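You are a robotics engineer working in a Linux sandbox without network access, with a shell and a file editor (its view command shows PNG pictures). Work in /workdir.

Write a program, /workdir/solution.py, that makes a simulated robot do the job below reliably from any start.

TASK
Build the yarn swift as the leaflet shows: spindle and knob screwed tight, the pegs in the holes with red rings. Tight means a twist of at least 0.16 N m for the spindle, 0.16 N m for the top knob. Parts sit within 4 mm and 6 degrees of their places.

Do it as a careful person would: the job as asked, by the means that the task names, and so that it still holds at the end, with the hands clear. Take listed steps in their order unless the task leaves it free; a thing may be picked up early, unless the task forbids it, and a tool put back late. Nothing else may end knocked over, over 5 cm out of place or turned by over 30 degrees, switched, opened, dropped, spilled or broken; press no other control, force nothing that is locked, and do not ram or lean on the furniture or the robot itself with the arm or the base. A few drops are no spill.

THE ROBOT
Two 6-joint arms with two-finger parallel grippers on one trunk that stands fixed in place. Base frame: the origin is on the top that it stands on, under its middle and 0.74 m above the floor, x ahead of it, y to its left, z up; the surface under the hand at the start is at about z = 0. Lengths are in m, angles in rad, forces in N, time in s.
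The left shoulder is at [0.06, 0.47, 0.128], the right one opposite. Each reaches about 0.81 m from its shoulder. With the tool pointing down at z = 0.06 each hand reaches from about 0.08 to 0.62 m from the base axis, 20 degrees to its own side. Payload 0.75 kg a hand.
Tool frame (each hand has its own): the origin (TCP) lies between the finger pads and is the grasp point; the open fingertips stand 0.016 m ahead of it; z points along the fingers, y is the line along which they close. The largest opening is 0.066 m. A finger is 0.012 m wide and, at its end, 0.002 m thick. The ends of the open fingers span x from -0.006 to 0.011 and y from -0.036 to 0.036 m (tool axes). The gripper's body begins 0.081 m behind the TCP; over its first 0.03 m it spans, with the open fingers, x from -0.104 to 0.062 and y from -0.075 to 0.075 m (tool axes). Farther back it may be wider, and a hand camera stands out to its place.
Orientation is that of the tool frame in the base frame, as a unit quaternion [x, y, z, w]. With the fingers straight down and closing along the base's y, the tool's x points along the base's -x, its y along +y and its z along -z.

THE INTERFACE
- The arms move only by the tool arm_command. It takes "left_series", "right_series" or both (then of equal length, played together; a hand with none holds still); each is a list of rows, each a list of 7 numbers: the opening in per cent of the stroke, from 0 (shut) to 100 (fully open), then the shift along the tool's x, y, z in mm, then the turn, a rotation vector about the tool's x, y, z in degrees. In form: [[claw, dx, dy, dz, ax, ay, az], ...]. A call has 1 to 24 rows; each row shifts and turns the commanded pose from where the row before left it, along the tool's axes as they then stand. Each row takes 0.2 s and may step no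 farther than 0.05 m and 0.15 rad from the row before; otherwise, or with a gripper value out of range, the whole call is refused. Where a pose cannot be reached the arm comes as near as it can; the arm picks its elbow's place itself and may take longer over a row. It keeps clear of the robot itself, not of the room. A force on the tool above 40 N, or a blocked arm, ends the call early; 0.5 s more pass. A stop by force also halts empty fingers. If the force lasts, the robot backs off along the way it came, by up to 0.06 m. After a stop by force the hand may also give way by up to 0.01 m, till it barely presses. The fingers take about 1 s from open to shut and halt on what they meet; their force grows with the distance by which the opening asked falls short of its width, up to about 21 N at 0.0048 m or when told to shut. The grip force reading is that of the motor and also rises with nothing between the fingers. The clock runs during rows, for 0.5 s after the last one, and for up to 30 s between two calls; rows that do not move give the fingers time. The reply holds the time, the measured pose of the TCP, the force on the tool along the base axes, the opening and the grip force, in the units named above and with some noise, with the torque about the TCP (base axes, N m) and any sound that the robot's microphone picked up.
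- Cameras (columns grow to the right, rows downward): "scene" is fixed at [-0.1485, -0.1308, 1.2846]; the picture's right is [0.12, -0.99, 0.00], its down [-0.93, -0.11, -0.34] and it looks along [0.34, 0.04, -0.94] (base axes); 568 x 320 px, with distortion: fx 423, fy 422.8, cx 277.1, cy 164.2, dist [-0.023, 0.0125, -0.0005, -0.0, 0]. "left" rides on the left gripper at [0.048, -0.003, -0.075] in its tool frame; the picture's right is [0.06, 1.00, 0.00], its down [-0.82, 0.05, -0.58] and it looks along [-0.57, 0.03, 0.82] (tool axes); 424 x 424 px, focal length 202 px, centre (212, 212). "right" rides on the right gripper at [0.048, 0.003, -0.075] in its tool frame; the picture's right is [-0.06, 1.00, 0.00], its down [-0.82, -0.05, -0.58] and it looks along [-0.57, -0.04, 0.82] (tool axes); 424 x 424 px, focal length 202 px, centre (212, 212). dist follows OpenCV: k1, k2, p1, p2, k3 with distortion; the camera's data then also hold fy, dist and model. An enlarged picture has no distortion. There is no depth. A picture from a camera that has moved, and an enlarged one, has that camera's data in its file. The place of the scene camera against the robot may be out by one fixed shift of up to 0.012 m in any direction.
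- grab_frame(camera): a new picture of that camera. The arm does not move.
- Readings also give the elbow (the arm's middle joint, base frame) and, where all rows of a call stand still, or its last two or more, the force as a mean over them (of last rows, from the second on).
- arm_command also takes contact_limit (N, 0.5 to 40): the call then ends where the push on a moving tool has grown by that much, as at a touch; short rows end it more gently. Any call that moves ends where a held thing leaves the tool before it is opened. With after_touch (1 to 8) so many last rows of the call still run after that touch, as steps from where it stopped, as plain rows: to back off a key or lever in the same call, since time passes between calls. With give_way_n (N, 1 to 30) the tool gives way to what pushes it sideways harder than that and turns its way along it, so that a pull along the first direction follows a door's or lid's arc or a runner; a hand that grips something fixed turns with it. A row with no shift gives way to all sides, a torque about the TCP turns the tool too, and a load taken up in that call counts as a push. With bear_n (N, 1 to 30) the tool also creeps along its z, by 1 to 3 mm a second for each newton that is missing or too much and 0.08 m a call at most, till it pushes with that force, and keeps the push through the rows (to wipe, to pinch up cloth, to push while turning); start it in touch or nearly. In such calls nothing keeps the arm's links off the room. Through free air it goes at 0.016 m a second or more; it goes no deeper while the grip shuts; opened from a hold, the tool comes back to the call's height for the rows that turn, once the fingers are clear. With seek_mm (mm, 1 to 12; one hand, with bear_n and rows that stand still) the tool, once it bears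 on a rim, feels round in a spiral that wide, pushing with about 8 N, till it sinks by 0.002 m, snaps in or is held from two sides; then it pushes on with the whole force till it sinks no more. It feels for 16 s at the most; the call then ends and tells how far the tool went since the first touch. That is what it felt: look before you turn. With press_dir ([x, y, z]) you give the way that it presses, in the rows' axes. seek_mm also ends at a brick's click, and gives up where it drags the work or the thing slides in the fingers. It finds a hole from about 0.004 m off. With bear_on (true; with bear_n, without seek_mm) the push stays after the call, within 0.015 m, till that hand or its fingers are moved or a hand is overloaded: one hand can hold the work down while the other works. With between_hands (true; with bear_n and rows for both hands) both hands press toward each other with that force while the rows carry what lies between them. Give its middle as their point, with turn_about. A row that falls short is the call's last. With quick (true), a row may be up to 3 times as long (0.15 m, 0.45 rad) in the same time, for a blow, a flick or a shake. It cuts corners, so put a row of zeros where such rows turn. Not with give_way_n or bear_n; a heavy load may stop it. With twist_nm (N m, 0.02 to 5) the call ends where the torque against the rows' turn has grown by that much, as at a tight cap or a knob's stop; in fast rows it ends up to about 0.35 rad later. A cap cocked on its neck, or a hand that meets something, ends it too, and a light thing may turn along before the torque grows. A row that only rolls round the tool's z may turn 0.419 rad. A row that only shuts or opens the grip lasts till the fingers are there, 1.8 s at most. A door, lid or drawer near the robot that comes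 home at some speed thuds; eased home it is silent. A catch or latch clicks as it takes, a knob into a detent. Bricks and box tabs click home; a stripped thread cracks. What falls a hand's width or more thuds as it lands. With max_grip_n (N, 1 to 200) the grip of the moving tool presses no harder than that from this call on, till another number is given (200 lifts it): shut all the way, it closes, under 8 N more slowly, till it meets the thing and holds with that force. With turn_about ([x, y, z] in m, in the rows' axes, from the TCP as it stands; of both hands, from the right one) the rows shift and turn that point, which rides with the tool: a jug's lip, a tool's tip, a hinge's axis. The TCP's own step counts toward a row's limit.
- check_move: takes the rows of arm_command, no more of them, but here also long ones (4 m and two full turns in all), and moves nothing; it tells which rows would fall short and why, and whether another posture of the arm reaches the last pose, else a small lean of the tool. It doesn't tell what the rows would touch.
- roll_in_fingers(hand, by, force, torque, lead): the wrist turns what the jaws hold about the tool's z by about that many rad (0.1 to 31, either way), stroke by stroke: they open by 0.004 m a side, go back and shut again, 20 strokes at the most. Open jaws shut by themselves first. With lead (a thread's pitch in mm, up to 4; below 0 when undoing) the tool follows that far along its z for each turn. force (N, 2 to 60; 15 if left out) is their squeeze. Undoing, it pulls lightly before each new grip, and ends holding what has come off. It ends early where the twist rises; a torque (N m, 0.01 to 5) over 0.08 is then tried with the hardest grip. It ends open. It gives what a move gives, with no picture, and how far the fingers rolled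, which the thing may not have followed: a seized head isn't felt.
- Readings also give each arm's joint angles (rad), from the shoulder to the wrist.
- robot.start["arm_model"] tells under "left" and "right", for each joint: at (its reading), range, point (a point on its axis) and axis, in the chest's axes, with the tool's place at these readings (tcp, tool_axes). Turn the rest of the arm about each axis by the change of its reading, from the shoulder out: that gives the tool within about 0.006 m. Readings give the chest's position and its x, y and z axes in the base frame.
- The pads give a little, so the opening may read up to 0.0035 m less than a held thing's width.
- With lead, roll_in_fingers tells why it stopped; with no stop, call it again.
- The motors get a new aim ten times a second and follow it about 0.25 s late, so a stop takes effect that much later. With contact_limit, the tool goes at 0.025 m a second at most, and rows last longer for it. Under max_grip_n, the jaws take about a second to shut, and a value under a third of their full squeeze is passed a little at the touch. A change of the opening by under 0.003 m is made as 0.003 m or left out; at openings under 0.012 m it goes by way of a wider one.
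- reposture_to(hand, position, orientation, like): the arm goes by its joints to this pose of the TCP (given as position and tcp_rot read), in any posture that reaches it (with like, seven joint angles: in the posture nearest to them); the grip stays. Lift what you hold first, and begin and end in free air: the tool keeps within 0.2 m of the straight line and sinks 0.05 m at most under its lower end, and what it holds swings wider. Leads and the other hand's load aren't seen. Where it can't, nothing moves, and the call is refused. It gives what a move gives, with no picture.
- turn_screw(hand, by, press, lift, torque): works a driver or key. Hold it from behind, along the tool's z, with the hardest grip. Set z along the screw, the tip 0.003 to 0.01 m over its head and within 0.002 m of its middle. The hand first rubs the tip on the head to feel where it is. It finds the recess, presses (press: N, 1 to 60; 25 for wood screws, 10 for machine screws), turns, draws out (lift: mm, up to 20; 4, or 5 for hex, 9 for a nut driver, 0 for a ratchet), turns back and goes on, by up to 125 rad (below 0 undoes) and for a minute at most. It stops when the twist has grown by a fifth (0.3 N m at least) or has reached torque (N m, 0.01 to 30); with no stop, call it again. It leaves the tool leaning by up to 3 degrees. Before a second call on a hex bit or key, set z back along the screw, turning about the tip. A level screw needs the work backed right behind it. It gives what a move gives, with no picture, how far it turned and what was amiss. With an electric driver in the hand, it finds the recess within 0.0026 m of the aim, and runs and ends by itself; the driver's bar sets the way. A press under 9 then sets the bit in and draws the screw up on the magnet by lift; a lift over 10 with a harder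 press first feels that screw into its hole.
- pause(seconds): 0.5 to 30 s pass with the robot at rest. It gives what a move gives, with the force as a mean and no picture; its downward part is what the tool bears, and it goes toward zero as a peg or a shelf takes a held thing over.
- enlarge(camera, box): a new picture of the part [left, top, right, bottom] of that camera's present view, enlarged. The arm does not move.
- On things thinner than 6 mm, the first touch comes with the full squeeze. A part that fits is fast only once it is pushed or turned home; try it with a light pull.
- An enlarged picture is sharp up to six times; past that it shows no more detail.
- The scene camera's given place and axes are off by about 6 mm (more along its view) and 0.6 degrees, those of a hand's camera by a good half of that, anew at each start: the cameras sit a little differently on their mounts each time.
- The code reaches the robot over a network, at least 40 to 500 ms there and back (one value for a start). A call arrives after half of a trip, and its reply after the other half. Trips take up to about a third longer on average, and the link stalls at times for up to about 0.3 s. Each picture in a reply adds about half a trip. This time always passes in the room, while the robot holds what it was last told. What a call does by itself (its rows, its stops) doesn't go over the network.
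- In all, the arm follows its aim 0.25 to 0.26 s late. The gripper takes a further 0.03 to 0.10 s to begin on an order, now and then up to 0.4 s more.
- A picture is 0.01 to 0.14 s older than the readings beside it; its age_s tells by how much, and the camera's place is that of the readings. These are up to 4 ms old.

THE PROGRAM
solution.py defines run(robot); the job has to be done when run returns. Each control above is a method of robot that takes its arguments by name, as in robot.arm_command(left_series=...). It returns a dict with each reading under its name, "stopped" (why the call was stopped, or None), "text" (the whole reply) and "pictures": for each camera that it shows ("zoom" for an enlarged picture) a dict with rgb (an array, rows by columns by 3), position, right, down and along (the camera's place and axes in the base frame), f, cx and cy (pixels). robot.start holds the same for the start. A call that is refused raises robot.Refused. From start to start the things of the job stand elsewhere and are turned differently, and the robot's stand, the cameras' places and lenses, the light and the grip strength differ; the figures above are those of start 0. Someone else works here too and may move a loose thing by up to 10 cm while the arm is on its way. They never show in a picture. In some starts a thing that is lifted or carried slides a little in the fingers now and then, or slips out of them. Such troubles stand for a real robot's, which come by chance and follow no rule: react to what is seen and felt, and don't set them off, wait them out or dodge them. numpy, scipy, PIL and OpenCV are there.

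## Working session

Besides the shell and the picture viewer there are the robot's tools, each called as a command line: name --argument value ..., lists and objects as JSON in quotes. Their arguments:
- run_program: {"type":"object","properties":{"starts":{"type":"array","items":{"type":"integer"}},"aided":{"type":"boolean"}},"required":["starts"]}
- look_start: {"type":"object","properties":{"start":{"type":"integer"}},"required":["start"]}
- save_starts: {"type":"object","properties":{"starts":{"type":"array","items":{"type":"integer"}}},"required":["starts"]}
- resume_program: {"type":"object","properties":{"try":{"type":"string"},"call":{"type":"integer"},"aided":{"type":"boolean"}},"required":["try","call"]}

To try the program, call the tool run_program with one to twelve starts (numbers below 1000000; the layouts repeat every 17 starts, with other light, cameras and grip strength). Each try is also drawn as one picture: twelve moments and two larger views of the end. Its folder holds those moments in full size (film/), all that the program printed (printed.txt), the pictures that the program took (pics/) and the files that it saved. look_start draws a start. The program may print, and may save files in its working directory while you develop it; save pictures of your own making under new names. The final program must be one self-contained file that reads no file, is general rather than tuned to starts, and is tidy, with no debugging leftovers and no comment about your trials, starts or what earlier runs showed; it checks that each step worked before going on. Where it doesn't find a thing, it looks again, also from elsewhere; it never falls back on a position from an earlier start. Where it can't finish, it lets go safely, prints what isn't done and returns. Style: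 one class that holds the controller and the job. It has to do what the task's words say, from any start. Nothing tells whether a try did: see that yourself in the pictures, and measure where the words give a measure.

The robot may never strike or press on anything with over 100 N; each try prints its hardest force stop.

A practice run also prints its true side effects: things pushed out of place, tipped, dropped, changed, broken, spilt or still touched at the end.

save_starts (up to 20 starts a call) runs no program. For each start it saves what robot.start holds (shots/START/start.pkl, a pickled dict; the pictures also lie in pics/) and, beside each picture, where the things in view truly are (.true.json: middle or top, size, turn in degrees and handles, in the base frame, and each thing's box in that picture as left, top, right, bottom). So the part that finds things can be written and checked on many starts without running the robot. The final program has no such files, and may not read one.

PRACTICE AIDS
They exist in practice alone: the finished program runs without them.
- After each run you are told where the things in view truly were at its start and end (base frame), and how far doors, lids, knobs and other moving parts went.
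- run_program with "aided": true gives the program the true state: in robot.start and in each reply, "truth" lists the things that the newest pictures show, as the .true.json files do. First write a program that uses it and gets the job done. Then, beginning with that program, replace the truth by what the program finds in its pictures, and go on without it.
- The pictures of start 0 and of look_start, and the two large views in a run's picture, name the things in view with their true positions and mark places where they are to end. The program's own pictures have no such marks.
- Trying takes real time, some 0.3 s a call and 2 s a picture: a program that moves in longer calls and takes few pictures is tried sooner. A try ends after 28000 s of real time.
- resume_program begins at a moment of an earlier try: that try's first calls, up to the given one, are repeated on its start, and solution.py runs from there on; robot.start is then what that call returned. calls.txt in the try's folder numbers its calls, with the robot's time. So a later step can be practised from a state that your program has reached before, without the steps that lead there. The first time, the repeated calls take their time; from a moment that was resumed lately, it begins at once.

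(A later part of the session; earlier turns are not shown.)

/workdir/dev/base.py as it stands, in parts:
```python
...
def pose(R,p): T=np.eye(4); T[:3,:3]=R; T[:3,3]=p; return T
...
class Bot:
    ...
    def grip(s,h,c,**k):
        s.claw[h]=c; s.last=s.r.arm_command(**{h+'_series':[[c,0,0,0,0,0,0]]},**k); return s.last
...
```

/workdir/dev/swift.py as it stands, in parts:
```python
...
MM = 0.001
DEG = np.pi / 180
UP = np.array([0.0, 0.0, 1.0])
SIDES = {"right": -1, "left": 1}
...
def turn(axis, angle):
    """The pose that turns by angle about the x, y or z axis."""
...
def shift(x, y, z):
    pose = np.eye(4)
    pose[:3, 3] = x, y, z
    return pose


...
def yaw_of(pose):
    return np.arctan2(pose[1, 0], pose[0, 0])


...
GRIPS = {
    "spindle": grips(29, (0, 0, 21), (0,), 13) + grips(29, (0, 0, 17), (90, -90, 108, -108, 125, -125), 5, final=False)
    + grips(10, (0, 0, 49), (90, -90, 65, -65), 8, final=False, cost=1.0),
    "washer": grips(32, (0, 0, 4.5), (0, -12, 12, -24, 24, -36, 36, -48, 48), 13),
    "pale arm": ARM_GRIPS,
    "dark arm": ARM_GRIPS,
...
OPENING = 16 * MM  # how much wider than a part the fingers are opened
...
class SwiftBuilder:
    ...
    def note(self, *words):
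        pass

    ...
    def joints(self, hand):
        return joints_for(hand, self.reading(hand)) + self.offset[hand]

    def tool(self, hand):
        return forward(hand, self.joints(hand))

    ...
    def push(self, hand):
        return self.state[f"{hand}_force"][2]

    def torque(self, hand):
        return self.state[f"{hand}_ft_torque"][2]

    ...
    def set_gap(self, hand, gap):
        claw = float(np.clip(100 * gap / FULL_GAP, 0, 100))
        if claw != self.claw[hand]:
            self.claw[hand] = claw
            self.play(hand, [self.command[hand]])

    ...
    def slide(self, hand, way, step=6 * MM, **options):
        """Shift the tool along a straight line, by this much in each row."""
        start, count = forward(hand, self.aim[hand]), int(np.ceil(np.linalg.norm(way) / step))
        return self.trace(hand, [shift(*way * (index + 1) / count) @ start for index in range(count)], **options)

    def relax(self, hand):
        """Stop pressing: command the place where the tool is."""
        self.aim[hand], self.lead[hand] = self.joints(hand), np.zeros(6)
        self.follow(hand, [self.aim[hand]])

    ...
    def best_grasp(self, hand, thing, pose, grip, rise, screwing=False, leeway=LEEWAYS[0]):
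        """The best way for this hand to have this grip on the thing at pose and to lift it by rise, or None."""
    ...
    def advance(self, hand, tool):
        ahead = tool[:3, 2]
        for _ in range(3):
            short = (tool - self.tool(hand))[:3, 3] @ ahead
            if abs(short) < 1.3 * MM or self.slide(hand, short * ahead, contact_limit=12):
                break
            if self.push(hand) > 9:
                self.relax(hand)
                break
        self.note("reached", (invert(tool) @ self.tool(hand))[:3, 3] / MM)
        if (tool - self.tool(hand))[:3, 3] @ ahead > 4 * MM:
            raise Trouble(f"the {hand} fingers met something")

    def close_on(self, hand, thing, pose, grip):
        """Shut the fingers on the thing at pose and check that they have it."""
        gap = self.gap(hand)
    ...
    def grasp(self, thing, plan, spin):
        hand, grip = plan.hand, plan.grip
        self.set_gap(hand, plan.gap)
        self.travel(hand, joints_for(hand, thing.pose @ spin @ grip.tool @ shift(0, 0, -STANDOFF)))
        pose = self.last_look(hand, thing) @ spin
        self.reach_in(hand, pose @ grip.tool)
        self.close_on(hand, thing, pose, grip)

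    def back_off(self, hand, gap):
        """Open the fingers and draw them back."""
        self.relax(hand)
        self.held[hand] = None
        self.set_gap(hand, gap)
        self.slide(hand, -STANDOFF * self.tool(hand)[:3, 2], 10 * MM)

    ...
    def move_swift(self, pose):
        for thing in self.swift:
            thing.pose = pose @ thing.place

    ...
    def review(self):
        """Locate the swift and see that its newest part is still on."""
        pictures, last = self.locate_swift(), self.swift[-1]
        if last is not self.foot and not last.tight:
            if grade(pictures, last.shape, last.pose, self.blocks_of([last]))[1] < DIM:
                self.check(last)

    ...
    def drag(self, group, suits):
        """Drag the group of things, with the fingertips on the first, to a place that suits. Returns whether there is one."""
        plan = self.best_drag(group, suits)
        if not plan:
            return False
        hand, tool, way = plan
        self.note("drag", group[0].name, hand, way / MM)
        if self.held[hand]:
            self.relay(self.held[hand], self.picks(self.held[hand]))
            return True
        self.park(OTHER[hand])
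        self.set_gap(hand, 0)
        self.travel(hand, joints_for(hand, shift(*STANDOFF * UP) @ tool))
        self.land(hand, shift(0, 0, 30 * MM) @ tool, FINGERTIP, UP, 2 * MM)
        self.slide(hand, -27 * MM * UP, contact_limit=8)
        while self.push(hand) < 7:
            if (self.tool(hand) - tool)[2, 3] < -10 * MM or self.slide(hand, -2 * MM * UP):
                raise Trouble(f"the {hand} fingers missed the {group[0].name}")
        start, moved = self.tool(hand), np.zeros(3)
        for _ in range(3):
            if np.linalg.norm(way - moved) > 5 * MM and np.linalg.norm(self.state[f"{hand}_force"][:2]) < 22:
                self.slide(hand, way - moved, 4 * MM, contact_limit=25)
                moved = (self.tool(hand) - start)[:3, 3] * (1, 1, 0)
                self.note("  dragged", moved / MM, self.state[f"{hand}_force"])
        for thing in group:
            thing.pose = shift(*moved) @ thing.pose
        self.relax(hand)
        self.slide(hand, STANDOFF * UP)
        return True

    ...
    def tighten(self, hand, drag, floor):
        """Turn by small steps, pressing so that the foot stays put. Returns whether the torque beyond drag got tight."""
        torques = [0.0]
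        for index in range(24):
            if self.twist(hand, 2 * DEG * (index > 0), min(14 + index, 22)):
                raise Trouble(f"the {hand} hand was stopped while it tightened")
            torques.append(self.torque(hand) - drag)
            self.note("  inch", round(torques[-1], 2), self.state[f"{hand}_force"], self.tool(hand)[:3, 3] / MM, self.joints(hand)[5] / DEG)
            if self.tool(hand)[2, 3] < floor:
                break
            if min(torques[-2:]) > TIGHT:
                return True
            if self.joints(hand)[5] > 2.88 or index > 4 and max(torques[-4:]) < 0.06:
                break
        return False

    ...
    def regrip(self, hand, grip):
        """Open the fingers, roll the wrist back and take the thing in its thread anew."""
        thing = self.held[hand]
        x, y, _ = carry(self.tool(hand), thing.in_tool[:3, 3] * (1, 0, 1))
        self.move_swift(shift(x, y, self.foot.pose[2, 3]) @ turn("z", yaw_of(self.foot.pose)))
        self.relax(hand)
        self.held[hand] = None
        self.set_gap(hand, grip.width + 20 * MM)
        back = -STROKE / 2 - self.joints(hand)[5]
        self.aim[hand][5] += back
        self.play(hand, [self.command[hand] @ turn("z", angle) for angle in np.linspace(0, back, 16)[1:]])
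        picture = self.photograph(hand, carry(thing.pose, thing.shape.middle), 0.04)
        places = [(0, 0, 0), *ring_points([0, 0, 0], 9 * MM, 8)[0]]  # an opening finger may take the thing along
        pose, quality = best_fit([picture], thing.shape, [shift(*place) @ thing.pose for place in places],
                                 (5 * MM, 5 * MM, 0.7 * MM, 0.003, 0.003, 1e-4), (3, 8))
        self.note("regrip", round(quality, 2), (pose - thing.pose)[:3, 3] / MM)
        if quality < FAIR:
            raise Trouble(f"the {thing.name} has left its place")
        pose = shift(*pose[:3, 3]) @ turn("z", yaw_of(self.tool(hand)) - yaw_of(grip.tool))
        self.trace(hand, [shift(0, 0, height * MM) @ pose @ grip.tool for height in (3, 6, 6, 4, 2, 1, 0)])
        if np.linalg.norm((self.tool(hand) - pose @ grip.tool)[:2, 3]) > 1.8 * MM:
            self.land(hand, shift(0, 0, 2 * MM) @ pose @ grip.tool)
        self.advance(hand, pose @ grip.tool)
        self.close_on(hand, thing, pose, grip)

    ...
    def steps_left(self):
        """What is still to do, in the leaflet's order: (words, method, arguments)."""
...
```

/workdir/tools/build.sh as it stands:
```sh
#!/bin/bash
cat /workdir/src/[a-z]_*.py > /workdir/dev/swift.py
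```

```bash
cd /workdir && cp -r src /tmp/src_038 && cat > /tmp/e.py <<'E'
from tools.ed import *
sub('h_job','''        self.move_swift(shift(x, y, self.foot.pose[2, 3]) @ turn("z", yaw_of(self.foot.pose)))
        self.relax(hand)
        self.held[hand] = None
        self.set_gap(hand, grip.width + 20 * MM)
''','''        self.relax(hand)
        self.held[hand] = None
        self.move_swift(shift(x, y, self.foot.pose[2, 3]) @ turn("z", yaw_of(self.foot.pose)))
        self.set_gap(hand, grip.width + 20 * MM)
        sunk = (thing.pose @ grip.tool - self.tool(hand))[2, 3]
        if sunk > 2 * MM:
            self.slide(hand, sunk * UP, 3 * MM)
''')
sub('h_job','''        while self.push(hand) < 7:
''','''        while self.push(hand) < (20 if group[0] is self.foot else 7):
''')
E
PYTHONPATH=. python3 /tmp/e.py && tools/build.sh && cat > dev/s_tight.py <<'E'
tw=b.twist
def show(hand,tag):
    r=w.grab_frame(camera=hand); T=r['truth']; T=T['things'] if isinstance(T,dict) else T
    b.note('      truth',tag,[(t['name'][-4:],t['yaw'],t['centre']) for t in T if t['name'] in ('swift foot','spindle','top knob')])
def twist(hand,angle,press,tw=tw,show=show,**o):
    r=tw(hand,angle,press,**o)
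    if abs(angle)<0.1 or r: show(hand,press)
    return r
b.twist=twist
s=b.steps_left(); b.review(); s[0][1](*s[0][2])
E
sed -i 's/^def show(hand,tag):/def show(hand,tag,b=b,w=w):/' dev/s_tight.py
echo '{"script":"/workdir/dev/s_tight.py"}' > dev/cfg.json; cat solution.py
```

```text
import sys; sys.path.insert(0,'/workdir/dev')
from harness import run
```

resume_program --try "038_start131" --call 200 --aided true

```text
start 131: the program ran to its end; ended at 978 s after 426 calls; force stops 0; side effects: none; picture: runs/039_start131/film.png
truly, at the start (base frame, m): swift foot middle [0.178, -0.056, 0.017], turned 95.0 degrees; thick washer middle [0.38, 0.304, 0.004], turned 21.0 degrees; pale arm middle [0.329, -0.011, 0.021], turned -92.0 degrees; dark arm middle [0.393, -0.013, 0.021], turned -92.0 degrees; yarn peg middle [0.205, 0.253, 0.061], turned 91.0 degrees; yarn peg middle [0.206, 0.153, 0.061], turned 91.0 degrees; yarn peg middle [0.163, -0.241, 0.061], turned 106.0 degrees; yarn peg middle [0.19, -0.337, 0.061], turned 106.0 degrees; spindle middle [0.112, 0.155, 0.015], turned 155.0 degrees; top knob middle [0.263, -0.274, 0.012], turned 36.0 degrees; arm rest middle [0.361, -0.012, 0.006], turned -92.0 degrees; leaflet middle [0.549, -0.051, 0.133], turned -90.0 degrees; peg holder middle [0.177, -0.289, 0.012], turned -74.0 degrees; spindle rack middle [0.205, 0.203, 0.012], turned -89.0 degrees
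truly, at the end (base frame, m): swift foot middle [0.187, -0.063, 0.017], turned 96.0 degrees; thick washer middle [0.38, 0.304, 0.004], turned 21.0 degrees; pale arm middle [0.329, -0.011, 0.021], turned -92.0 degrees; dark arm middle [0.393, -0.013, 0.021], turned -92.0 degrees; yarn peg middle [0.205, 0.253, 0.061], turned 91.0 degrees; yarn peg middle [0.206, 0.153, 0.061], turned 91.0 degrees; yarn peg middle [0.163, -0.241, 0.061], turned 106.0 degrees; yarn peg middle [0.19, -0.337, 0.061], turned 106.0 degrees; spindle middle [0.187, -0.063, 0.059], turned -43.0 degrees; top knob middle [0.263, -0.274, 0.012], turned 36.0 degrees; arm rest middle [0.361, -0.012, 0.006], turned -92.0 degrees; peg holder middle [0.177, -0.289, 0.012], turned -74.0 degrees; lid frame middle [0.313, 0.555, 0.015], turned -90.0 degrees; frame rest middle [0.313, 0.555, 0.005], turned -90.0 degrees; eye white middle [0.198, 0.529, 0.006], turned -90.0 degrees; spindle rack middle [0.205, 0.203, 0.012], turned -89.0 degrees
626 Trouble('the spindle does not get tight')
```

```bash
cd /workdir && grep -v "land" runs/039_start131/out.txt | cut -c1-150 | awk '/stop right TQ|TQ/{f=1} f' | sed 's/; the commanded pose is now the measured one//; s/(.foot., //; s/(.ndle., //' | head -150
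```

```text
(no output)
```

```bash
cd /workdir && grep -v "land" runs/039_start131/out.txt | cut -c1-170 | sed 's/stopped in row [0-9]* (right hand)//; s/; the commanded pose is now the measured one//; s/(.foot., //; s/(.ndle., //' | awk '/stop/{f=1} f' | head -150
```

```text
219 424 stop right : the force on the tool changed by as much as was asked; the commanded pose now lies on the row's line, as far along as t
219 424   dragged [ 3.54  3.45 -0.  ] [0.1, 2.6, 3.9]
220 427   dragged [24.54  4.06  0.  ] [-2.5, -4.2, -0.2]
228 439 swift 0.1 [-0.03 -1.46  1.52  0.  ]
228 439 swift 0.69 [-24.41  -0.88   0.42   0.  ]
232 445 swift 0.71 [0.17 0.06 0.1  0.  ]
232 445 drag foot right [24.85  2.75  0.  ]
246 466 stop right : the force on the tool changed by as much as was asked; the commanded pose now lies on the row's line, as far along as t
246 466   dragged [5.15 3.83 0.  ] [1.6, 5.1, 2.4]
247 468   dragged [23.76  3.66  0.  ] [-2.2, -4.4, -1.4]
255 481 swift 0.1 [-2.12  1.01 -0.34  0.  ]
255 481 swift 0.69 [-22.1   -0.03   0.26   0.  ]
259 486 swift 0.72 [-0.09  0.16 -0.15  0.  ]
259 486 drag foot right [24.85  2.75  0.  ]
273 508 stop right : the force on the tool changed by as much as was asked; the commanded pose now lies on the row's line, as far along as t
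273 508   dragged [ 4.24  3.75 -0.  ] [1.7, 2.9, 3.8]
274 510   dragged [24.86  4.56  0.  ] [-2.3, -3.9, -0.4]
282 522 swift 0.1 [ 0.35 -1.98  1.21  0.  ]
282 522 swift 0.7 [-24.71  -1.41  -0.04   0.  ]
286 528 swift 0.71 [ 0.02 -0.02  0.06  0.  ]
286 528 drag foot right [24.85  2.75  0.  ]
300 549 stop right : the force on the tool changed by as much as was asked; the commanded pose now lies on the row's line, as far along as t
300 549   dragged [4.46 3.62 0.  ] [1.8, 3.3, 3.1]
301 551   dragged [24.08  4.53  0.  ] [-2.3, -4.2, 0.3]
309 563 swift 0.1 [ 0.81 -1.82  1.28  0.  ]
309 563 swift 0.7 [-23.88  -1.47  -0.1    0.  ]
313 569 swift 0.72 [-0.08  0.   -0.01  0.  ]
316 575 last look spindle 0.57 [-0.05  0.13  0.78 -0.11 -0.09 -0.06]
319 582 reached [ 0.82 -0.04 -1.05]
320 584 gap spindle 28.5
321 590 stroke None -0.71 0.09 [183.02 -57.6   64.93] [0.2, 1.1, 2.9] 28.5
322 593 stroke None 1.1 0.03 [181.24 -56.34  64.38] [-0.4, 0.9, 2.1] 28.299999999999997
323 596 stroke None 2.61 0.03 [182.04 -54.94  64.11] [-1.1, 0.8, 1.3] 28.299999999999997
323 596 height 6.15558839240111
327 602 regrip 0.67 [-0.52 -1.32 -0.65]
329 606 reached [ 1.15  1.01 -0.09]
330 607 gap spindle 28.299999999999997
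331 612 stroke None -0.83 0.08 [183.86 -58.92  62.23] [-0.3, -0.3, 2.6] 28.0
332 616 stroke None 0.99 0.09 [181.27 -58.37  61.72] [-0.5, 1.3, 0.2] 28.0
333 619 stroke None 2.6 0.13 [182.31 -56.61  61.14] [-0.5, -2.9, 4.9] 28.0
333 619 height 5.119408525252295
337 625 regrip 0.65 [-0.89 -0.45 -0.61]
339 629 reached [ 1.03 -0.45 -0.11]
340 630 gap spindle 28.0
341 636 stroke None -0.83 0.06 [182.74 -60.3   61.45] [-0.8, 0.0, 2.9] 28.0
342 640 stroke None 0.98 0.04 [181.03 -59.85  60.96] [-0.6, 0.8, 0.8] 28.0
343 643 stroke None 2.6 0.05 [181.88 -58.21  60.66] [0.4, -1.6, 3.2] 28.0
343 643 height 4.082553557294316
347 649 regrip 0.65 [-0.74 -2.14 -0.68]
351 657 reached [ 0.33 -0.14 -1.09]
352 658 gap spindle 28.0
353 664 stroke None -0.83 0.14 [182.92 -62.81  61.22] [1.0, 2.2, 4.7] 28.0
354 667 stroke None 0.98 0.06 [182.1  -62.76  60.82] [0.3, 1.1, 0.9] 28.0
355 671 stroke None 2.6 0.07 [182.32 -61.99  60.53] [-0.1, -2.4, 4.7] 28.0
355 671 height 3.0454313040059335
359 676 regrip 0.65 [-0.71  0.63 -0.63]
360 679 reached [-0.91 -0.53 -0.69]
361 680 gap spindle 28.299999999999997
362 685 stroke None -0.83 0.08 [182.35 -61.8   59.83] [0.5, 0.2, 7.6] 28.299999999999997
363 688 stroke None 0.98 0.11 [183.28 -62.35  59.37] [0.9, 1.0, 0.1] 28.0
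364 692 stroke None 2.61 0.08 [182.79 -62.97  58.77] [-0.6, 1.2, -0.2] 28.0
364 692 height 2.0078195723162264
368 697 regrip 0.67 [-0.67 -2.2  -0.63]
370 701 reached [0.05 0.7  0.68]
371 702 gap spindle 28.299999999999997
372 704 home [0.44 8.56 0.  ] [-0.05  7.79  5.75] [-2.4, -11.2, 4.3]
374 710 stroke None -0.83 0.06 [183.15 -63.69  57.52] [-0.5, -1.2, 8.0] 28.299999999999997
375 714 stroke None 1.0 0.02 [182.42 -63.54  57.11] [-0.7, 1.9, 0.2] 28.0
376 717 stroke None 2.62 0.07 [183.24 -64.26  56.92] [0.0, -0.9, 0.8] 28.0
376 717 height 0.970551230392174
380 723 regrip 0.67 [-0.8  -1.03 -0.53]
383 728 reached [-0.41  1.46  1.07]
384 729 gap spindle 28.299999999999997
385 731 stop right : the force on the tool changed by as much as was asked; the commanded pose now lies on the row's line, as far along as t
385 731 home [-1.14 10.23  0.  ] [-1.5   7.44  6.78] [-0.1, 0.2, 0.1]
387 736 stop right : the torque grew by the amount asked
388 736       truth 4 [94.0, [0.187, -0.063, 0.017]), -40.0, [0.187, -0.063, 0.059]), ('knob', 36.0, [0.263, -0.274, 0.012])]
388 736 stroke : the torque grew by the amoun -1.41 -0.15 [186.21 -62.43  56.34] [-0.6, -2.0, -1.8] 28.299999999999997
390 737       truth 14 [94.0, [0.187, -0.063, 0.017]), -40.0, [0.187, -0.063, 0.059]), ('knob', 36.0, [0.263, -0.274, 0.012])]
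390 737   inch -0.1 [-2.5, -6.2, 12.0] [186.43 -62.35  56.22] -80.75393095160298
392 738       truth 15 [94.0, [0.187, -0.062, 0.017]), -40.0, [0.187, -0.062, 0.059]), ('knob', 36.0, [0.263, -0.274, 0.012])]
392 738   inch 0.13 [-3.0, -7.5, 15.5] [186.38 -62.37  55.93] -79.71746347273945
394 740       truth 16 [94.0, [0.187, -0.062, 0.017]), -42.0, [0.187, -0.062, 0.059]), ('knob', 36.0, [0.263, -0.274, 0.012])]
394 740   inch 0.16 [-1.7, -3.3, 13.5] [186.29 -62.37  55.9 ] -77.92562175330991
396 741       truth 17 [94.0, [0.187, -0.062, 0.017]), -43.0, [0.187, -0.062, 0.059]), ('knob', 36.0, [0.263, -0.274, 0.012])]
396 741   inch 0.2 [-0.4, -4.7, 15.2] [186.3  -62.56  55.37] -76.25638988364781
398 742       truth 18 [94.0, [0.187, -0.062, 0.017]), -43.0, [0.187, -0.062, 0.059]), ('knob', 36.0, [0.263, -0.274, 0.012])]
398 742   inch 0.2 [-0.5, -4.2, 15.5] [186.34 -62.57  54.21] -74.45195021451708
400 743       truth 19 [94.0, [0.187, -0.062, 0.017]), -44.0, [0.187, -0.062, 0.059]), ('knob', 36.0, [0.263, -0.274, 0.012])]
400 743   inch 0.16 [0.4, -2.1, 16.3] [186.27 -62.54  51.89] -72.453363928868
400 743 height 0.7028502239390627
405 750 regrip 0.66 [ 0.01 -0.01 -0.54]
409 759 reached [ 1.11  0.08 -0.22]
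410 760 gap spindle 28.5
411 761 home [-3.68  6.25  0.  ] [-3.79  6.34  7.17] [0.0, -7.7, 1.1]
413 764 stop right : the torque grew by the amount asked
414 764       truth 4 [94.0, [0.187, -0.062, 0.017]), -44.0, [0.187, -0.062, 0.059]), ('knob', 36.0, [0.263, -0.274, 0.012])]
414 764 stroke : the torque grew by the amount -2.4 -0.2 [189.45 -61.29  57.42] [-0.2, -0.6, -2.1] 28.0
416 765       truth 14 [94.0, [0.187, -0.062, 0.017]), -44.0, [0.187, -0.062, 0.059]), ('knob', 36.0, [0.263, -0.274, 0.012])]
416 765   inch -0.11 [-1.3, -6.3, 14.4] [189.79 -60.9   56.26] -137.63482466522572
418 766       truth 15 [94.0, [0.187, -0.062, 0.017]), -44.0, [0.187, -0.062, 0.059]), ('knob', 36.0, [0.263, -0.274, 0.012])]
418 766   inch 0.16 [-1.1, -3.5, 13.2] [190.02 -60.72  55.94] -135.98765057276304
420 767       truth 16 [94.0, [0.187, -0.062, 0.017]), -44.0, [0.187, -0.062, 0.059]), ('knob', 36.0, [0.263, -0.274, 0.012])]
420 767   inch 0.03 [0.1, -2.6, 15.7] [190.55 -60.62  54.49] -134.18951822415386
422 768       truth 17 [94.0, [0.187, -0.062, 0.017]), -44.0, [0.187, -0.062, 0.059]), ('knob', 36.0, [0.263, -0.274, 0.012])]
422 768   inch 0.08 [-1.1, 0.4, 14.8] [190.88 -60.74  53.46] -131.8001265669174
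424 769       truth 18 [94.0, [0.187, -0.062, 0.017]), -44.0, [0.187, -0.062, 0.059]), ('knob', 36.0, [0.263, -0.274, 0.012])]
424 769   inch -0.02 [-0.1, -1.2, 14.0] [191.89 -60.34  52.06] -129.57294163898243
424 769 height 0.640552299229091
429 776 regrip 0.67 [-4.98 -1.95 -0.63]
432 782 reached [ 1.25 -0.43  0.23]
433 784 gap spindle 28.799999999999997
434 786 home [-3.59  6.11  0.  ] [-3.7   6.37  7.24] [-0.2, -9.3, 3.6]
436 788 stop right : the torque grew by the amount asked
437 788       truth 4 [95.0, [0.187, -0.062, 0.017]), -44.0, [0.187, -0.062, 0.059]), ('knob', 36.0, [0.263, -0.274, 0.012])]
437 788 stroke : the torque grew by the amount -2.41 -0.17 [189.44 -60.99  57.06] [-0.7, -0.8, -1.5] 28.0
439 789       truth 14 [95.0, [0.187, -0.062, 0.017]), -44.0, [0.187, -0.062, 0.059]), ('knob', 36.0, [0.263, -0.274, 0.012])]
439 789   inch -0.12 [-2.0, -6.4, 15.7] [190.07 -61.    55.91] -138.2357685965735
441 790       truth 15 [95.0, [0.187, -0.062, 0.017]), -44.0, [0.187, -0.062, 0.059]), ('knob', 36.0, [0.263, -0.274, 0.012])]
441 790   inch 0.16 [0.4, -2.4, 9.8] [190.39 -60.51  55.09] -137.36877340379667
443 791       truth 16 [95.0, [0.187, -0.062, 0.017]), -44.0, [0.187, -0.062, 0.059]), ('knob', 36.0, [0.263, -0.274, 0.012])]
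443 791   inch 0.01 [-1.2, -4.9, 15.6] [190.92 -60.31  53.96] -134.88246688412787
445 792       truth 17 [95.0, [0.187, -0.062, 0.017]), -44.0, [0.187, -0.062, 0.059]), ('knob', 36.0, [0.263, -0.274, 0.012])]
445 792   inch -0.08 [-0.7, -0.7, 12.6] [191.86 -60.03  52.02] -132.34423391810384
445 792 height 0.5858908339221967
450 800 regrip 0.65 [-5.24 -1.89 -0.6 ]
453 806 reached [ 0.65  0.55 -0.08]
454 807 gap spindle 28.799999999999997
455 808 home [-3.56  6.52  0.  ] [-3.29  6.17  7.48] [-0.2, -8.8, 2.2]
457 811 stop right : the torque grew by the amount asked
458 811       truth 4 [95.0, [0.187, -0.062, 0.017]), -44.0, [0.187, -0.062, 0.059]), ('knob', 36.0, [0.263, -0.274, 0.012])]
458 811 stroke : the torque grew by the amount -2.4 -0.21 [187.63 -61.36  56.18] [-0.4, 0.4, -1.8] 28.0
460 812       truth 14 [95.0, [0.187, -0.062, 0.017]), -44.0, [0.187, -0.062, 0.059]), ('knob', 36.0, [0.263, -0.274, 0.012])]
460 812   inch -0.08 [-2.5, -6.8, 15.3] [188.37 -60.98  54.74] -137.72695628384568
462 813       truth 15 [95.0, [0.187, -0.062, 0.017]), -44.0, [0.187, -0.062, 0.059]), ('knob', 36.0, [0.263, -0.274, 0.012])]
462 813   inch 0.14 [-0.5, -3.4, 11.4] [188.59 -60.89  54.61] -136.54473869830173
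464 814       truth 16 [95.0, [0.187, -0.062, 0.017]), -44.0, [0.187, -0.062, 0.059]), ('knob', 36.0, [0.263, -0.274, 0.012])]
464 814   inch 0.07 [0.4, -2.9, 15.3] [189.   -60.88  53.49] -134.39643309438486
466 815       truth 17 [95.0, [0.187, -0.062, 0.017]), -44.0, [0.187, -0.062, 0.059]), ('knob', 36.0, [0.263, -0.274, 0.012])]
466 815   inch 0.1 [-1.0, -2.1, 14.4] [189.25 -60.81  52.33] -132.22072339396416
468 817       truth 18 [95.0, [0.187, -0.062, 0.017]), -44.0, [0.187, -0.062, 0.059]), ('knob', 36.0, [0.263, -0.274, 0.012])]
468 817   inch 0.18 [0.2, -1.6, 12.9] [189.78 -60.7   50.81] -130.51942386999494
468 817 height 0.5243233347063332
473 824 regrip 0.67 [-3.52 -0.73 -0.47]
478 835 reached [ 0.29  1.32 -0.04]
479 836 gap spindle 28.799999999999997
480 837 home [-4.14  6.1   0.  ] [-3.99  6.31  7.14] [-0.3, -8.3, 1.7]
482 839 stop right : the torque grew by the amount asked
483 839       truth 4 [95.0, [0.188, -0.062, 0.017]), -38.0, [0.188, -0.062, 0.059]), ('knob', 36.0, [0.263, -0.274, 0.012])]
483 839 stroke : the torque grew by the amount -2.55 -0.13 [187.83 -61.86  56.47] [-0.4, -0.9, -0.3] 28.0
```

```bash
cd /workdir && grep -v "land" runs/039_start131/out.txt | cut -c1-170 | sed 's/stopped in row [0-9]* (right hand)//; s/; the commanded pose is now the measured one//' | awk '$1>=483' | grep "truth\|inch" | sed 's/, (.knob.*//; s/\[0.1[0-9]*, -0.0[0-9]*, 0.0[0-9]*\]//g' | paste - - | awk '{$1=$1};1' | cut -c1-150 | head -40; sed -n 10,22p runs/039_start131/replies.txt | cut -c1-330
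```

```text
483 839 truth 4 [('foot', 95.0, ), ('ndle', -38.0, ) 485 840 truth 14 [('foot', 95.0, ), ('ndle', -38.0, )
485 840 inch -0.16 [-1.4, -4.1, 14.5] [187.84 -62.06 56.33] -146.38738130120655 487 842 truth 15 [('foot', 95.0, ), ('ndle', -38.0, )
487 842 inch 0.12 [0.1, -1.1, 9.6] [188.07 -61.96 55.59] -145.05532814559282 489 843 truth 16 [('foot', 95.0, ), ('ndle', -38.0, )
489 843 inch 0.01 [-1.1, -2.4, 16.7] [188.58 -61.77 55.08] -143.02397131771838 491 844 truth 17 [('foot', 95.0, ), ('ndle', -38.0, )
491 844 inch 0.1 [0.1, -2.1, 14.5] [188.59 -61.66 54.37] -141.04850427609443 493 845 truth 18 [('foot', 95.0, ), ('ndle', -39.0, )
493 845 inch 0.1 [0.2, -2.5, 16.3] [189.02 -61.56 52.64] -138.83604455271805 495 846 truth 19 [('foot', 95.0, ), ('ndle', -39.0, )
495 846 inch 0.12 [0.0, -1.5, 16.7] [189.45 -61.36 51.01] -137.1371967036394 506 861 truth 4 [('foot', 95.0, ), ('ndle', -39.0, )
508 862 truth 14 [('foot', 95.0, ), ('ndle', -39.0, ) 508 862 inch -0.14 [-1.4, -5.0, 15.1] [187.67 -63.1 57. ] -143.0759791951579
510 863 truth 15 [('foot', 95.0, ), ('ndle', -39.0, ) 510 863 inch 0.1 [1.3, -1.8, 13.0] [187.7 -62.71 56.67] -141.85272993278565
512 865 truth 16 [('foot', 95.0, ), ('ndle', -40.0, ) 512 865 inch 0.12 [-1.1, -2.2, 14.7] [187.91 -62.61 56.04] -139.9614388661848
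514 866 truth 17 [('foot', 95.0, ), ('ndle', -41.0, ) 514 866 inch 0.1 [1.2, -2.9, 15.8] [187.93 -62.6 55.22] -138.2416401353864
516 867 truth 18 [('foot', 95.0, ), ('ndle', -42.0, ) 516 867 inch 0.18 [-0.4, -3.2, 14.5] [188.03 -62.6 54.91] -136.0314004616033
518 868 truth 19 [('foot', 95.0, ), ('ndle', -42.0, ) 518 868 inch 0.08 [0.6, -0.4, 17.0] [188.67 -62.5 52.67] -134.1498171506351
520 869 truth 20 [('foot', 95.0, ), ('ndle', -42.0, ) 520 869 inch 0.18 [0.4, -1.1, 16.1] [188.88 -62.39 51.16] -132.4401701202714
533 887 truth 4 [('foot', 95.0, ), ('ndle', -42.0, ) 535 888 truth 14 [('foot', 95.0, ), ('ndle', -42.0, )
535 888 inch -0.07 [-2.0, -3.3, 15.3] [186.63 -63.13 56.33] -139.43949025835727 537 889 truth 15 [('foot', 95.0, ), ('ndle', -42.0, )
537 889 inch 0.12 [-0.4, -4.1, 12.8] [186.94 -63.14 56.21] -138.26247643601235 539 890 truth 16 [('foot', 95.0, ), ('ndle', -43.0, )
539 890 inch 0.16 [-0.1, -1.5, 13.5] [187.06 -63.34 55.27] -136.50818937144356 541 892 truth 17 [('foot', 95.0, ), ('ndle', -44.0, )
541 892 inch 0.16 [0.4, -3.9, 15.7] [187.19 -62.84 54.75] -134.3396427722131 543 893 truth 18 [('foot', 95.0, ), ('ndle', -44.0, )
543 893 inch 0.16 [-0.3, -3.2, 15.2] [187.39 -62.74 53.95] -132.55265538908787 545 894 truth 19 [('foot', 95.0, ), ('ndle', -44.0, )
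545 894 inch 0.13 [-0.4, -1.9, 17.8] [187.91 -62.72 52.02] -130.69898898128045 547 895 truth 20 [('foot', 95.0, ), ('ndle', -45.0, )
547 895 inch 0.24 [0.9, -0.2, 16.2] [188.45 -62.53 50.08] -128.76586767237006 558 910 truth 4 [('foot', 96.0, ), ('ndle', -40.0, )
560 911 truth 14 [('foot', 96.0, ), ('ndle', -40.0, ) 560 911 inch -0.15 [-1.9, -5.4, 15.6] [188.02 -62.51 55.15] -145.69311412200443
562 912 truth 15 [('foot', 96.0, ), ('ndle', -40.0, ) 562 912 inch 0.0 [-0.6, -1.2, 12.3] [188.35 -62.33 54.31] -144.21144808684645
564 914 truth 16 [('foot', 96.0, ), ('ndle', -40.0, ) 564 914 inch 0.07 [-0.4, -3.4, 13.5] [188.67 -62.14 53.7 ] -141.8332127107337
566 915 truth 17 [('foot', 96.0, ), ('ndle', -40.0, ) 566 915 inch 0.1 [-0.6, -1.1, 14.0] [189.11 -62.03 51.05] -140.40056114745548
577 930 truth 4 [('foot', 96.0, ), ('ndle', -40.0, ) 579 931 truth 14 [('foot', 96.0, ), ('ndle', -40.0, )
579 931 inch -0.08 [-0.5, -3.5, 13.9] [186.82 -62.75 56.87] -141.33217108521498 581 932 truth 15 [('foot', 96.0, ), ('ndle', -40.0, )
581 932 inch 0.12 [-0.9, -4.1, 13.1] [187.42 -62.66 56.65] -140.38773699265346 583 933 truth 16 [('foot', 96.0, ), ('ndle', -40.0, )
583 933 inch 0.1 [0.7, -2.0, 14.3] [187.36 -62.66 55.69] -138.68662732562584 585 934 truth 17 [('foot', 96.0, ), ('ndle', -42.0, )
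585 934 inch 0.14 [-0.9, -1.7, 13.7] [187.37 -62.66 55.59] -136.69160738194813 587 936 truth 18 [('foot', 96.0, ), ('ndle', -42.0, )
587 936 inch 0.1 [0.0, -2.9, 16.9] [187.99 -62.46 53.77] -134.43114952096298 589 937 truth 19 [('foot', 96.0, ), ('ndle', -42.0, )
589 937 inch 0.12 [0.3, -1.6, 16.1] [188.31 -62.46 52.05] -132.5768145247738 600 952 truth 4 [('foot', 96.0, ), ('ndle', -42.0, )
602 953 truth 14 [('foot', 96.0, ), ('ndle', -42.0, ) 602 953 inch -0.11 [-2.6, -3.6, 14.5] [187.59 -62.73 56.99] -140.14600678502293
604 954 truth 15 [('foot', 96.0, ), ('ndle', -42.0, ) 604 954 inch 0.12 [-0.7, -2.8, 15.1] [187.7 -62.53 56.77] -139.05386783566271
606 955 truth 16 [('foot', 96.0, ), ('ndle', -42.0, ) 606 955 inch 0.16 [-0.2, -0.5, 13.4] [188.05 -62.26 55.81] -136.64553824034516
608 956 truth 17 [('foot', 96.0, ), ('ndle', -42.0, ) 608 956 inch 0.16 [0.4, -2.2, 16.7] [188.17 -62.36 54.99] -134.9272055616513
610 958 truth 18 [('foot', 96.0, ), ('ndle', -43.0, ) 610 958 inch 0.2 [-0.2, -3.2, 14.1] [188.28 -62.24 53.97] -132.8412634760774
612 959 truth 19 [('foot', 96.0, ), ('ndle', -43.0, ) 612 959 inch 0.1 [-0.1, -1.7, 15.7] [188.71 -62.06 53.24] -130.69661333377317
614 960 truth 20 [('foot', 96.0, ), ('ndle', -43.0, ) 614 960 inch 0.05 [0.2, -1.8, 16.3] [189.54 -61.66 50.32] -128.87115504052042
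210 arm_command 415.0 ('right', [0.2185, -0.0551, 0.0502], [0.3, 0.8, 1.7], [-0.05, 0.05, 0.02], 0.0) []
211 arm_command 415.9 ('right', [0.2188, -0.0547, 0.0482], [-0.6, -0.2, 1.0], [-0.03, 0.04, 0.02], 0.0) []
212 arm_command 416.8 ('right', [0.2187, -0.055, 0.0478], [-0.1, 0.9, 7.6], [-0.09, 0.08, 0.02], 0.0) []
213 arm_command 417.7 ('right', [0.2187, -0.055, 0.0477], [-0.6, 0.6, 10.7], [-0.25, 0.1, 0.0], 0.0) []
214 arm_command 418.6 ('right', [0.2187, -0.055, 0.0478], [-1.3, -1.0, 13.4], [-0.28, 0.13, -0.03], 0.0) []
215 arm_command 419.4 ('right', [0.2187, -0.055, 0.0478], [-1.8, -2.4, 15.4], [-0.24, 0.14, -0.02], 0.0) []
216 arm_command 420.3 ('right', [0.2187, -0.055, 0.0478], [-2.3, -3.8, 17.9], [-0.36, 0.18, 0.01], 0.0) []
217 arm_command 421.2 ('right', [0.2188, -0.055, 0.0478], [-2.7, -4.6, 19.9], [-0.34, 0.17, 0.0], 0.0) []
218 arm_command 422.1 ('right', [0.2188, -0.0549, 0.0478], [-2.6, -6.9, 21.9], [-0.43, 0.22, 0.04], 0.0) []
219 arm_command 424.5 ('right', [0.2224, -0.0515, 0.0473], [0.1, 2.6, 3.9], [-0.06, 0.05, 0.03], 0.0) ["stopped in row 7 (right hand): the force on the tool changed by as much as was asked; the commanded pose now lies on the row's line, as far along as the tool got"]
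220 arm_command 426.9 ('right', [0.2437, -0.0508, 0.0631], [-2.5, -4.2, -0.2], [0.07, -0.03, -0.08], 0.0) []
221 arm_command 427.8 ('right', [0.242, -0.0505, 0.0708], [-0.2, -0.2, -1.7], [0.04, -0.04, -0.04], 0.0) []
222 arm_command 430.5 ('right', [0.2422, -0.0472, 0.1356], [0.2, 0.5, -1.4], [0.08, -0.01, 0.0], 0.0) []
```

```bash
cd /workdir && cat > /tmp/e.py <<'E'
from tools.ed import *
sub('h_job','''self.slide(hand, way - moved, 4 * MM, contact_limit=25)''','''self.slide(hand, way - moved, 4 * MM)''')
sub('h_job','''min(14 + index, 22)''','''min(self.p0 + self.p1 * index, 18)''')
E
PYTHONPATH=. python3 /tmp/e.py && tools/build.sh && cat > dev/s_tight.py <<'E'
def main(b=b,w=w):
    tw=b.twist
    def show(hand,tag):
        r=w.grab_frame(camera=hand); T=r['truth']; T=T['things'] if isinstance(T,dict) else T
        b.last=[t['yaw'] for t in T if t['name'] in ('swift foot','spindle','top knob')]
    def twist(hand,angle,press,**o):
        r=tw(hand,angle,press,**o)
        if abs(angle)<0.1 or r: show(hand,press)
        return r
    b.twist=twist; note=b.note
    b.note=lambda *x: note(*x,*[b.last]*(x[0]=='  inch'))
    b.p0,b.p1=6,0.7
    s=b.steps_left(); b.review(); thing=s[0][2][0]; s[0][1](thing)
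    grip=GRIPS[thing.name][0]
    for b.p0,b.p1 in ((3,0),(6,0),(9,0)):
        note('PRESS',b.p0)
        best=min(filter(None,[b.best_grasp(hand, thing, thing.pose, grip, 0.01, True) for hand in SIDES]),key=lambda o:o.cost); hand=best.hand
        b.grasp(thing,best,best.spin); tw(hand,0.1,10); tw(hand,-0.25,10)
        drag=np.median(b.drags[hand]); z=b.tool(hand)[2,3]
        for i in range(18):
            b.twist(hand,2*DEG*(i>0),b.p0); b.note('  inch',round(b.torque(hand)-drag,2),b.state[hand+'_force'],b.tool(hand)[:3,3]/MM,round(b.joints(hand)[5]/DEG,1))
            if b.tool(hand)[2,3]<z-5*MM: break
        b.back_off(hand,grip.width+OPENING); show(hand,0); note('after',b.last)
main()
E
```

```text
(no output)
```

resume_program --try "038_start131" --call 200 --aided true

```text
start 131: the program crashed; ended at 396 s after 0 calls; force stops 0; side effects: none; picture: runs/040_start131/film.png
truly, at the start (base frame, m): swift foot middle [0.178, -0.056, 0.017], turned 95.0 degrees; thick washer middle [0.38, 0.304, 0.004], turned 21.0 degrees; pale arm middle [0.329, -0.011, 0.021], turned -92.0 degrees; dark arm middle [0.393, -0.013, 0.021], turned -92.0 degrees; yarn peg middle [0.205, 0.253, 0.061], turned 91.0 degrees; yarn peg middle [0.206, 0.153, 0.061], turned 91.0 degrees; yarn peg middle [0.163, -0.241, 0.061], turned 106.0 degrees; yarn peg middle [0.19, -0.337, 0.061], turned 106.0 degrees; spindle middle [0.112, 0.155, 0.015], turned 155.0 degrees; top knob middle [0.263, -0.274, 0.012], turned 36.0 degrees; arm rest middle [0.361, -0.012, 0.006], turned -92.0 degrees; leaflet middle [0.549, -0.051, 0.133], turned -90.0 degrees; peg holder middle [0.177, -0.289, 0.012], turned -74.0 degrees; spindle rack middle [0.205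, 0.203, 0.012], turned -89.0 degrees
truly, at the end (base frame, m): swift foot middle [0.18, -0.059, 0.017], turned 96.0 degrees; thick washer middle [0.38, 0.304, 0.004], turned 21.0 degrees; pale arm middle [0.329, -0.011, 0.021], turned -92.0 degrees; dark arm middle [0.393, -0.013, 0.021], turned -92.0 degrees; yarn peg middle [0.205, 0.253, 0.061], turned 91.0 degrees; yarn peg middle [0.206, 0.153, 0.061], turned 91.0 degrees; yarn peg middle [0.163, -0.241, 0.061], turned 106.0 degrees; yarn peg middle [0.19, -0.337, 0.061], turned 106.0 degrees; spindle middle [0.18, -0.059, 0.065], turned 13.0 degrees; top knob middle [0.263, -0.274, 0.012], turned 36.0 degrees; arm rest middle [0.361, -0.012, 0.006], turned -92.0 degrees; peg holder middle [0.177, -0.289, 0.012], turned -74.0 degrees; lid frame middle [0.313, 0.555, 0.015], turned -90.0 degrees; frame rest middle [0.313, 0.555, 0.005], turned -90.0 degrees; eye white middle [0.198, 0.529, 0.006], turned -90.0 degrees; spindle rack middle [0.205, 0.203, 0.012], turned -89.0 degrees
Traceback (most recent call last):
  File "/workdir/dev/harness.py", line 67, in run
    if cfg.get('script'): exec(open(cfg['script']).read(),{**globals(),'b':b,'w':w,'robot':robot})
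                          ~~~~^^^^^^^^^^^^^^^^^^^^^^^^^^^^^^^^^^^^^^^^^^^^^^^^^^^^^^^^^^^^^^^^^^^^
  File "<string>", line 24, in <module>
  File "<string>", line 13, in main
  File "/workdir/dev/harness.py", line 62, in steps_left
    b.note('=====',s[0][0] if s else 'done','real %.0f cpu %.0f'%(time.time()-t0,time.process_time()-c0)); count[0]+=1
    ~~~~~~^^^^^^^^^^^^^^^^^^^^^^^^^^^^^^^^^^^^^^^^^^^^^^^^^^^^^^^^^^^^^^^^^^^^^^^^^^^^^^^^^^^^^^^^^^^^^^^
  File "<string>", line 11, in <lambda>
AttributeError: 'SwiftBuilder' object has no attribute 'last'

During handling of the above exception, another exception occurred:

Traceback (most recent call last):
  File "/workdir/dev/harness.py", line 74, in run
    b.note('EXC',traceback.format_exc()[-900:]); print(w.n,repr(e))
    ~~~~~~^^^^^^^^^^^^^^^^^^^^^^^^^^^^^^^^^^^^^
  File "<string>", line 11, in <lambda>
AttributeError: 'SwiftBuilder' object has no attribute 'last'
```

```bash
cd /workdir && sed -i 's/    b.twist=twist; note=b.note/    b.twist=twist; note=b.note; b.last=None/' dev/s_tight.py
```

```text
(no output)
```

resume_program --try "038_start131" --call 200 --aided true

```text
start 131: the program ran to its end; ended at 724 s after 253 calls; force stops 0; side effects: swift spindle is still touched; picture: runs/041_start131/film.png
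truly, at the start (base frame, m): swift foot middle [0.178, -0.056, 0.017], turned 95.0 degrees; thick washer middle [0.38, 0.304, 0.004], turned 21.0 degrees; pale arm middle [0.329, -0.011, 0.021], turned -92.0 degrees; dark arm middle [0.393, -0.013, 0.021], turned -92.0 degrees; yarn peg middle [0.205, 0.253, 0.061], turned 91.0 degrees; yarn peg middle [0.206, 0.153, 0.061], turned 91.0 degrees; yarn peg middle [0.163, -0.241, 0.061], turned 106.0 degrees; yarn peg middle [0.19, -0.337, 0.061], turned 106.0 degrees; spindle middle [0.112, 0.155, 0.015], turned 155.0 degrees; top knob middle [0.263, -0.274, 0.012], turned 36.0 degrees; arm rest middle [0.361, -0.012, 0.006], turned -92.0 degrees; leaflet middle [0.549, -0.051, 0.133], turned -90.0 degrees; peg holder middle [0.177, -0.289, 0.012], turned -74.0 degrees; spindle rack middle [0.205, 0.203, 0.012], turned -89.0 degrees
truly, at the end (base frame, m): swift foot middle [0.188, -0.07, 0.017], turned 93.0 degrees; thick washer middle [0.38, 0.304, 0.004], turned 21.0 degrees; pale arm middle [0.329, -0.011, 0.021], turned -92.0 degrees; dark arm middle [0.393, -0.013, 0.021], turned -92.0 degrees; yarn peg middle [0.205, 0.253, 0.061], turned 91.0 degrees; yarn peg middle [0.206, 0.153, 0.061], turned 91.0 degrees; yarn peg middle [0.163, -0.241, 0.061], turned 106.0 degrees; spindle middle [0.188, -0.07, 0.059], turned -58.0 degrees; top knob middle [0.263, -0.274, 0.012], turned 36.0 degrees; arm rest middle [0.361, -0.012, 0.006], turned -92.0 degrees; peg holder middle [0.177, -0.289, 0.012], turned -74.0 degrees; lid frame middle [0.313, 0.555, 0.015], turned -90.0 degrees; spindle rack middle [0.205, 0.203, 0.012], turned -89.0 degrees; frame rest middle [0.313, 0.555, 0.005], turned -90.0 degrees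; eye white middle [0.198, 0.529, 0.006], turned -90.0 degrees; iris middle [0.198, 0.63, 0.006], turned 90.0 degrees
453 Trouble('the spindle slipped out of the right hand')
```

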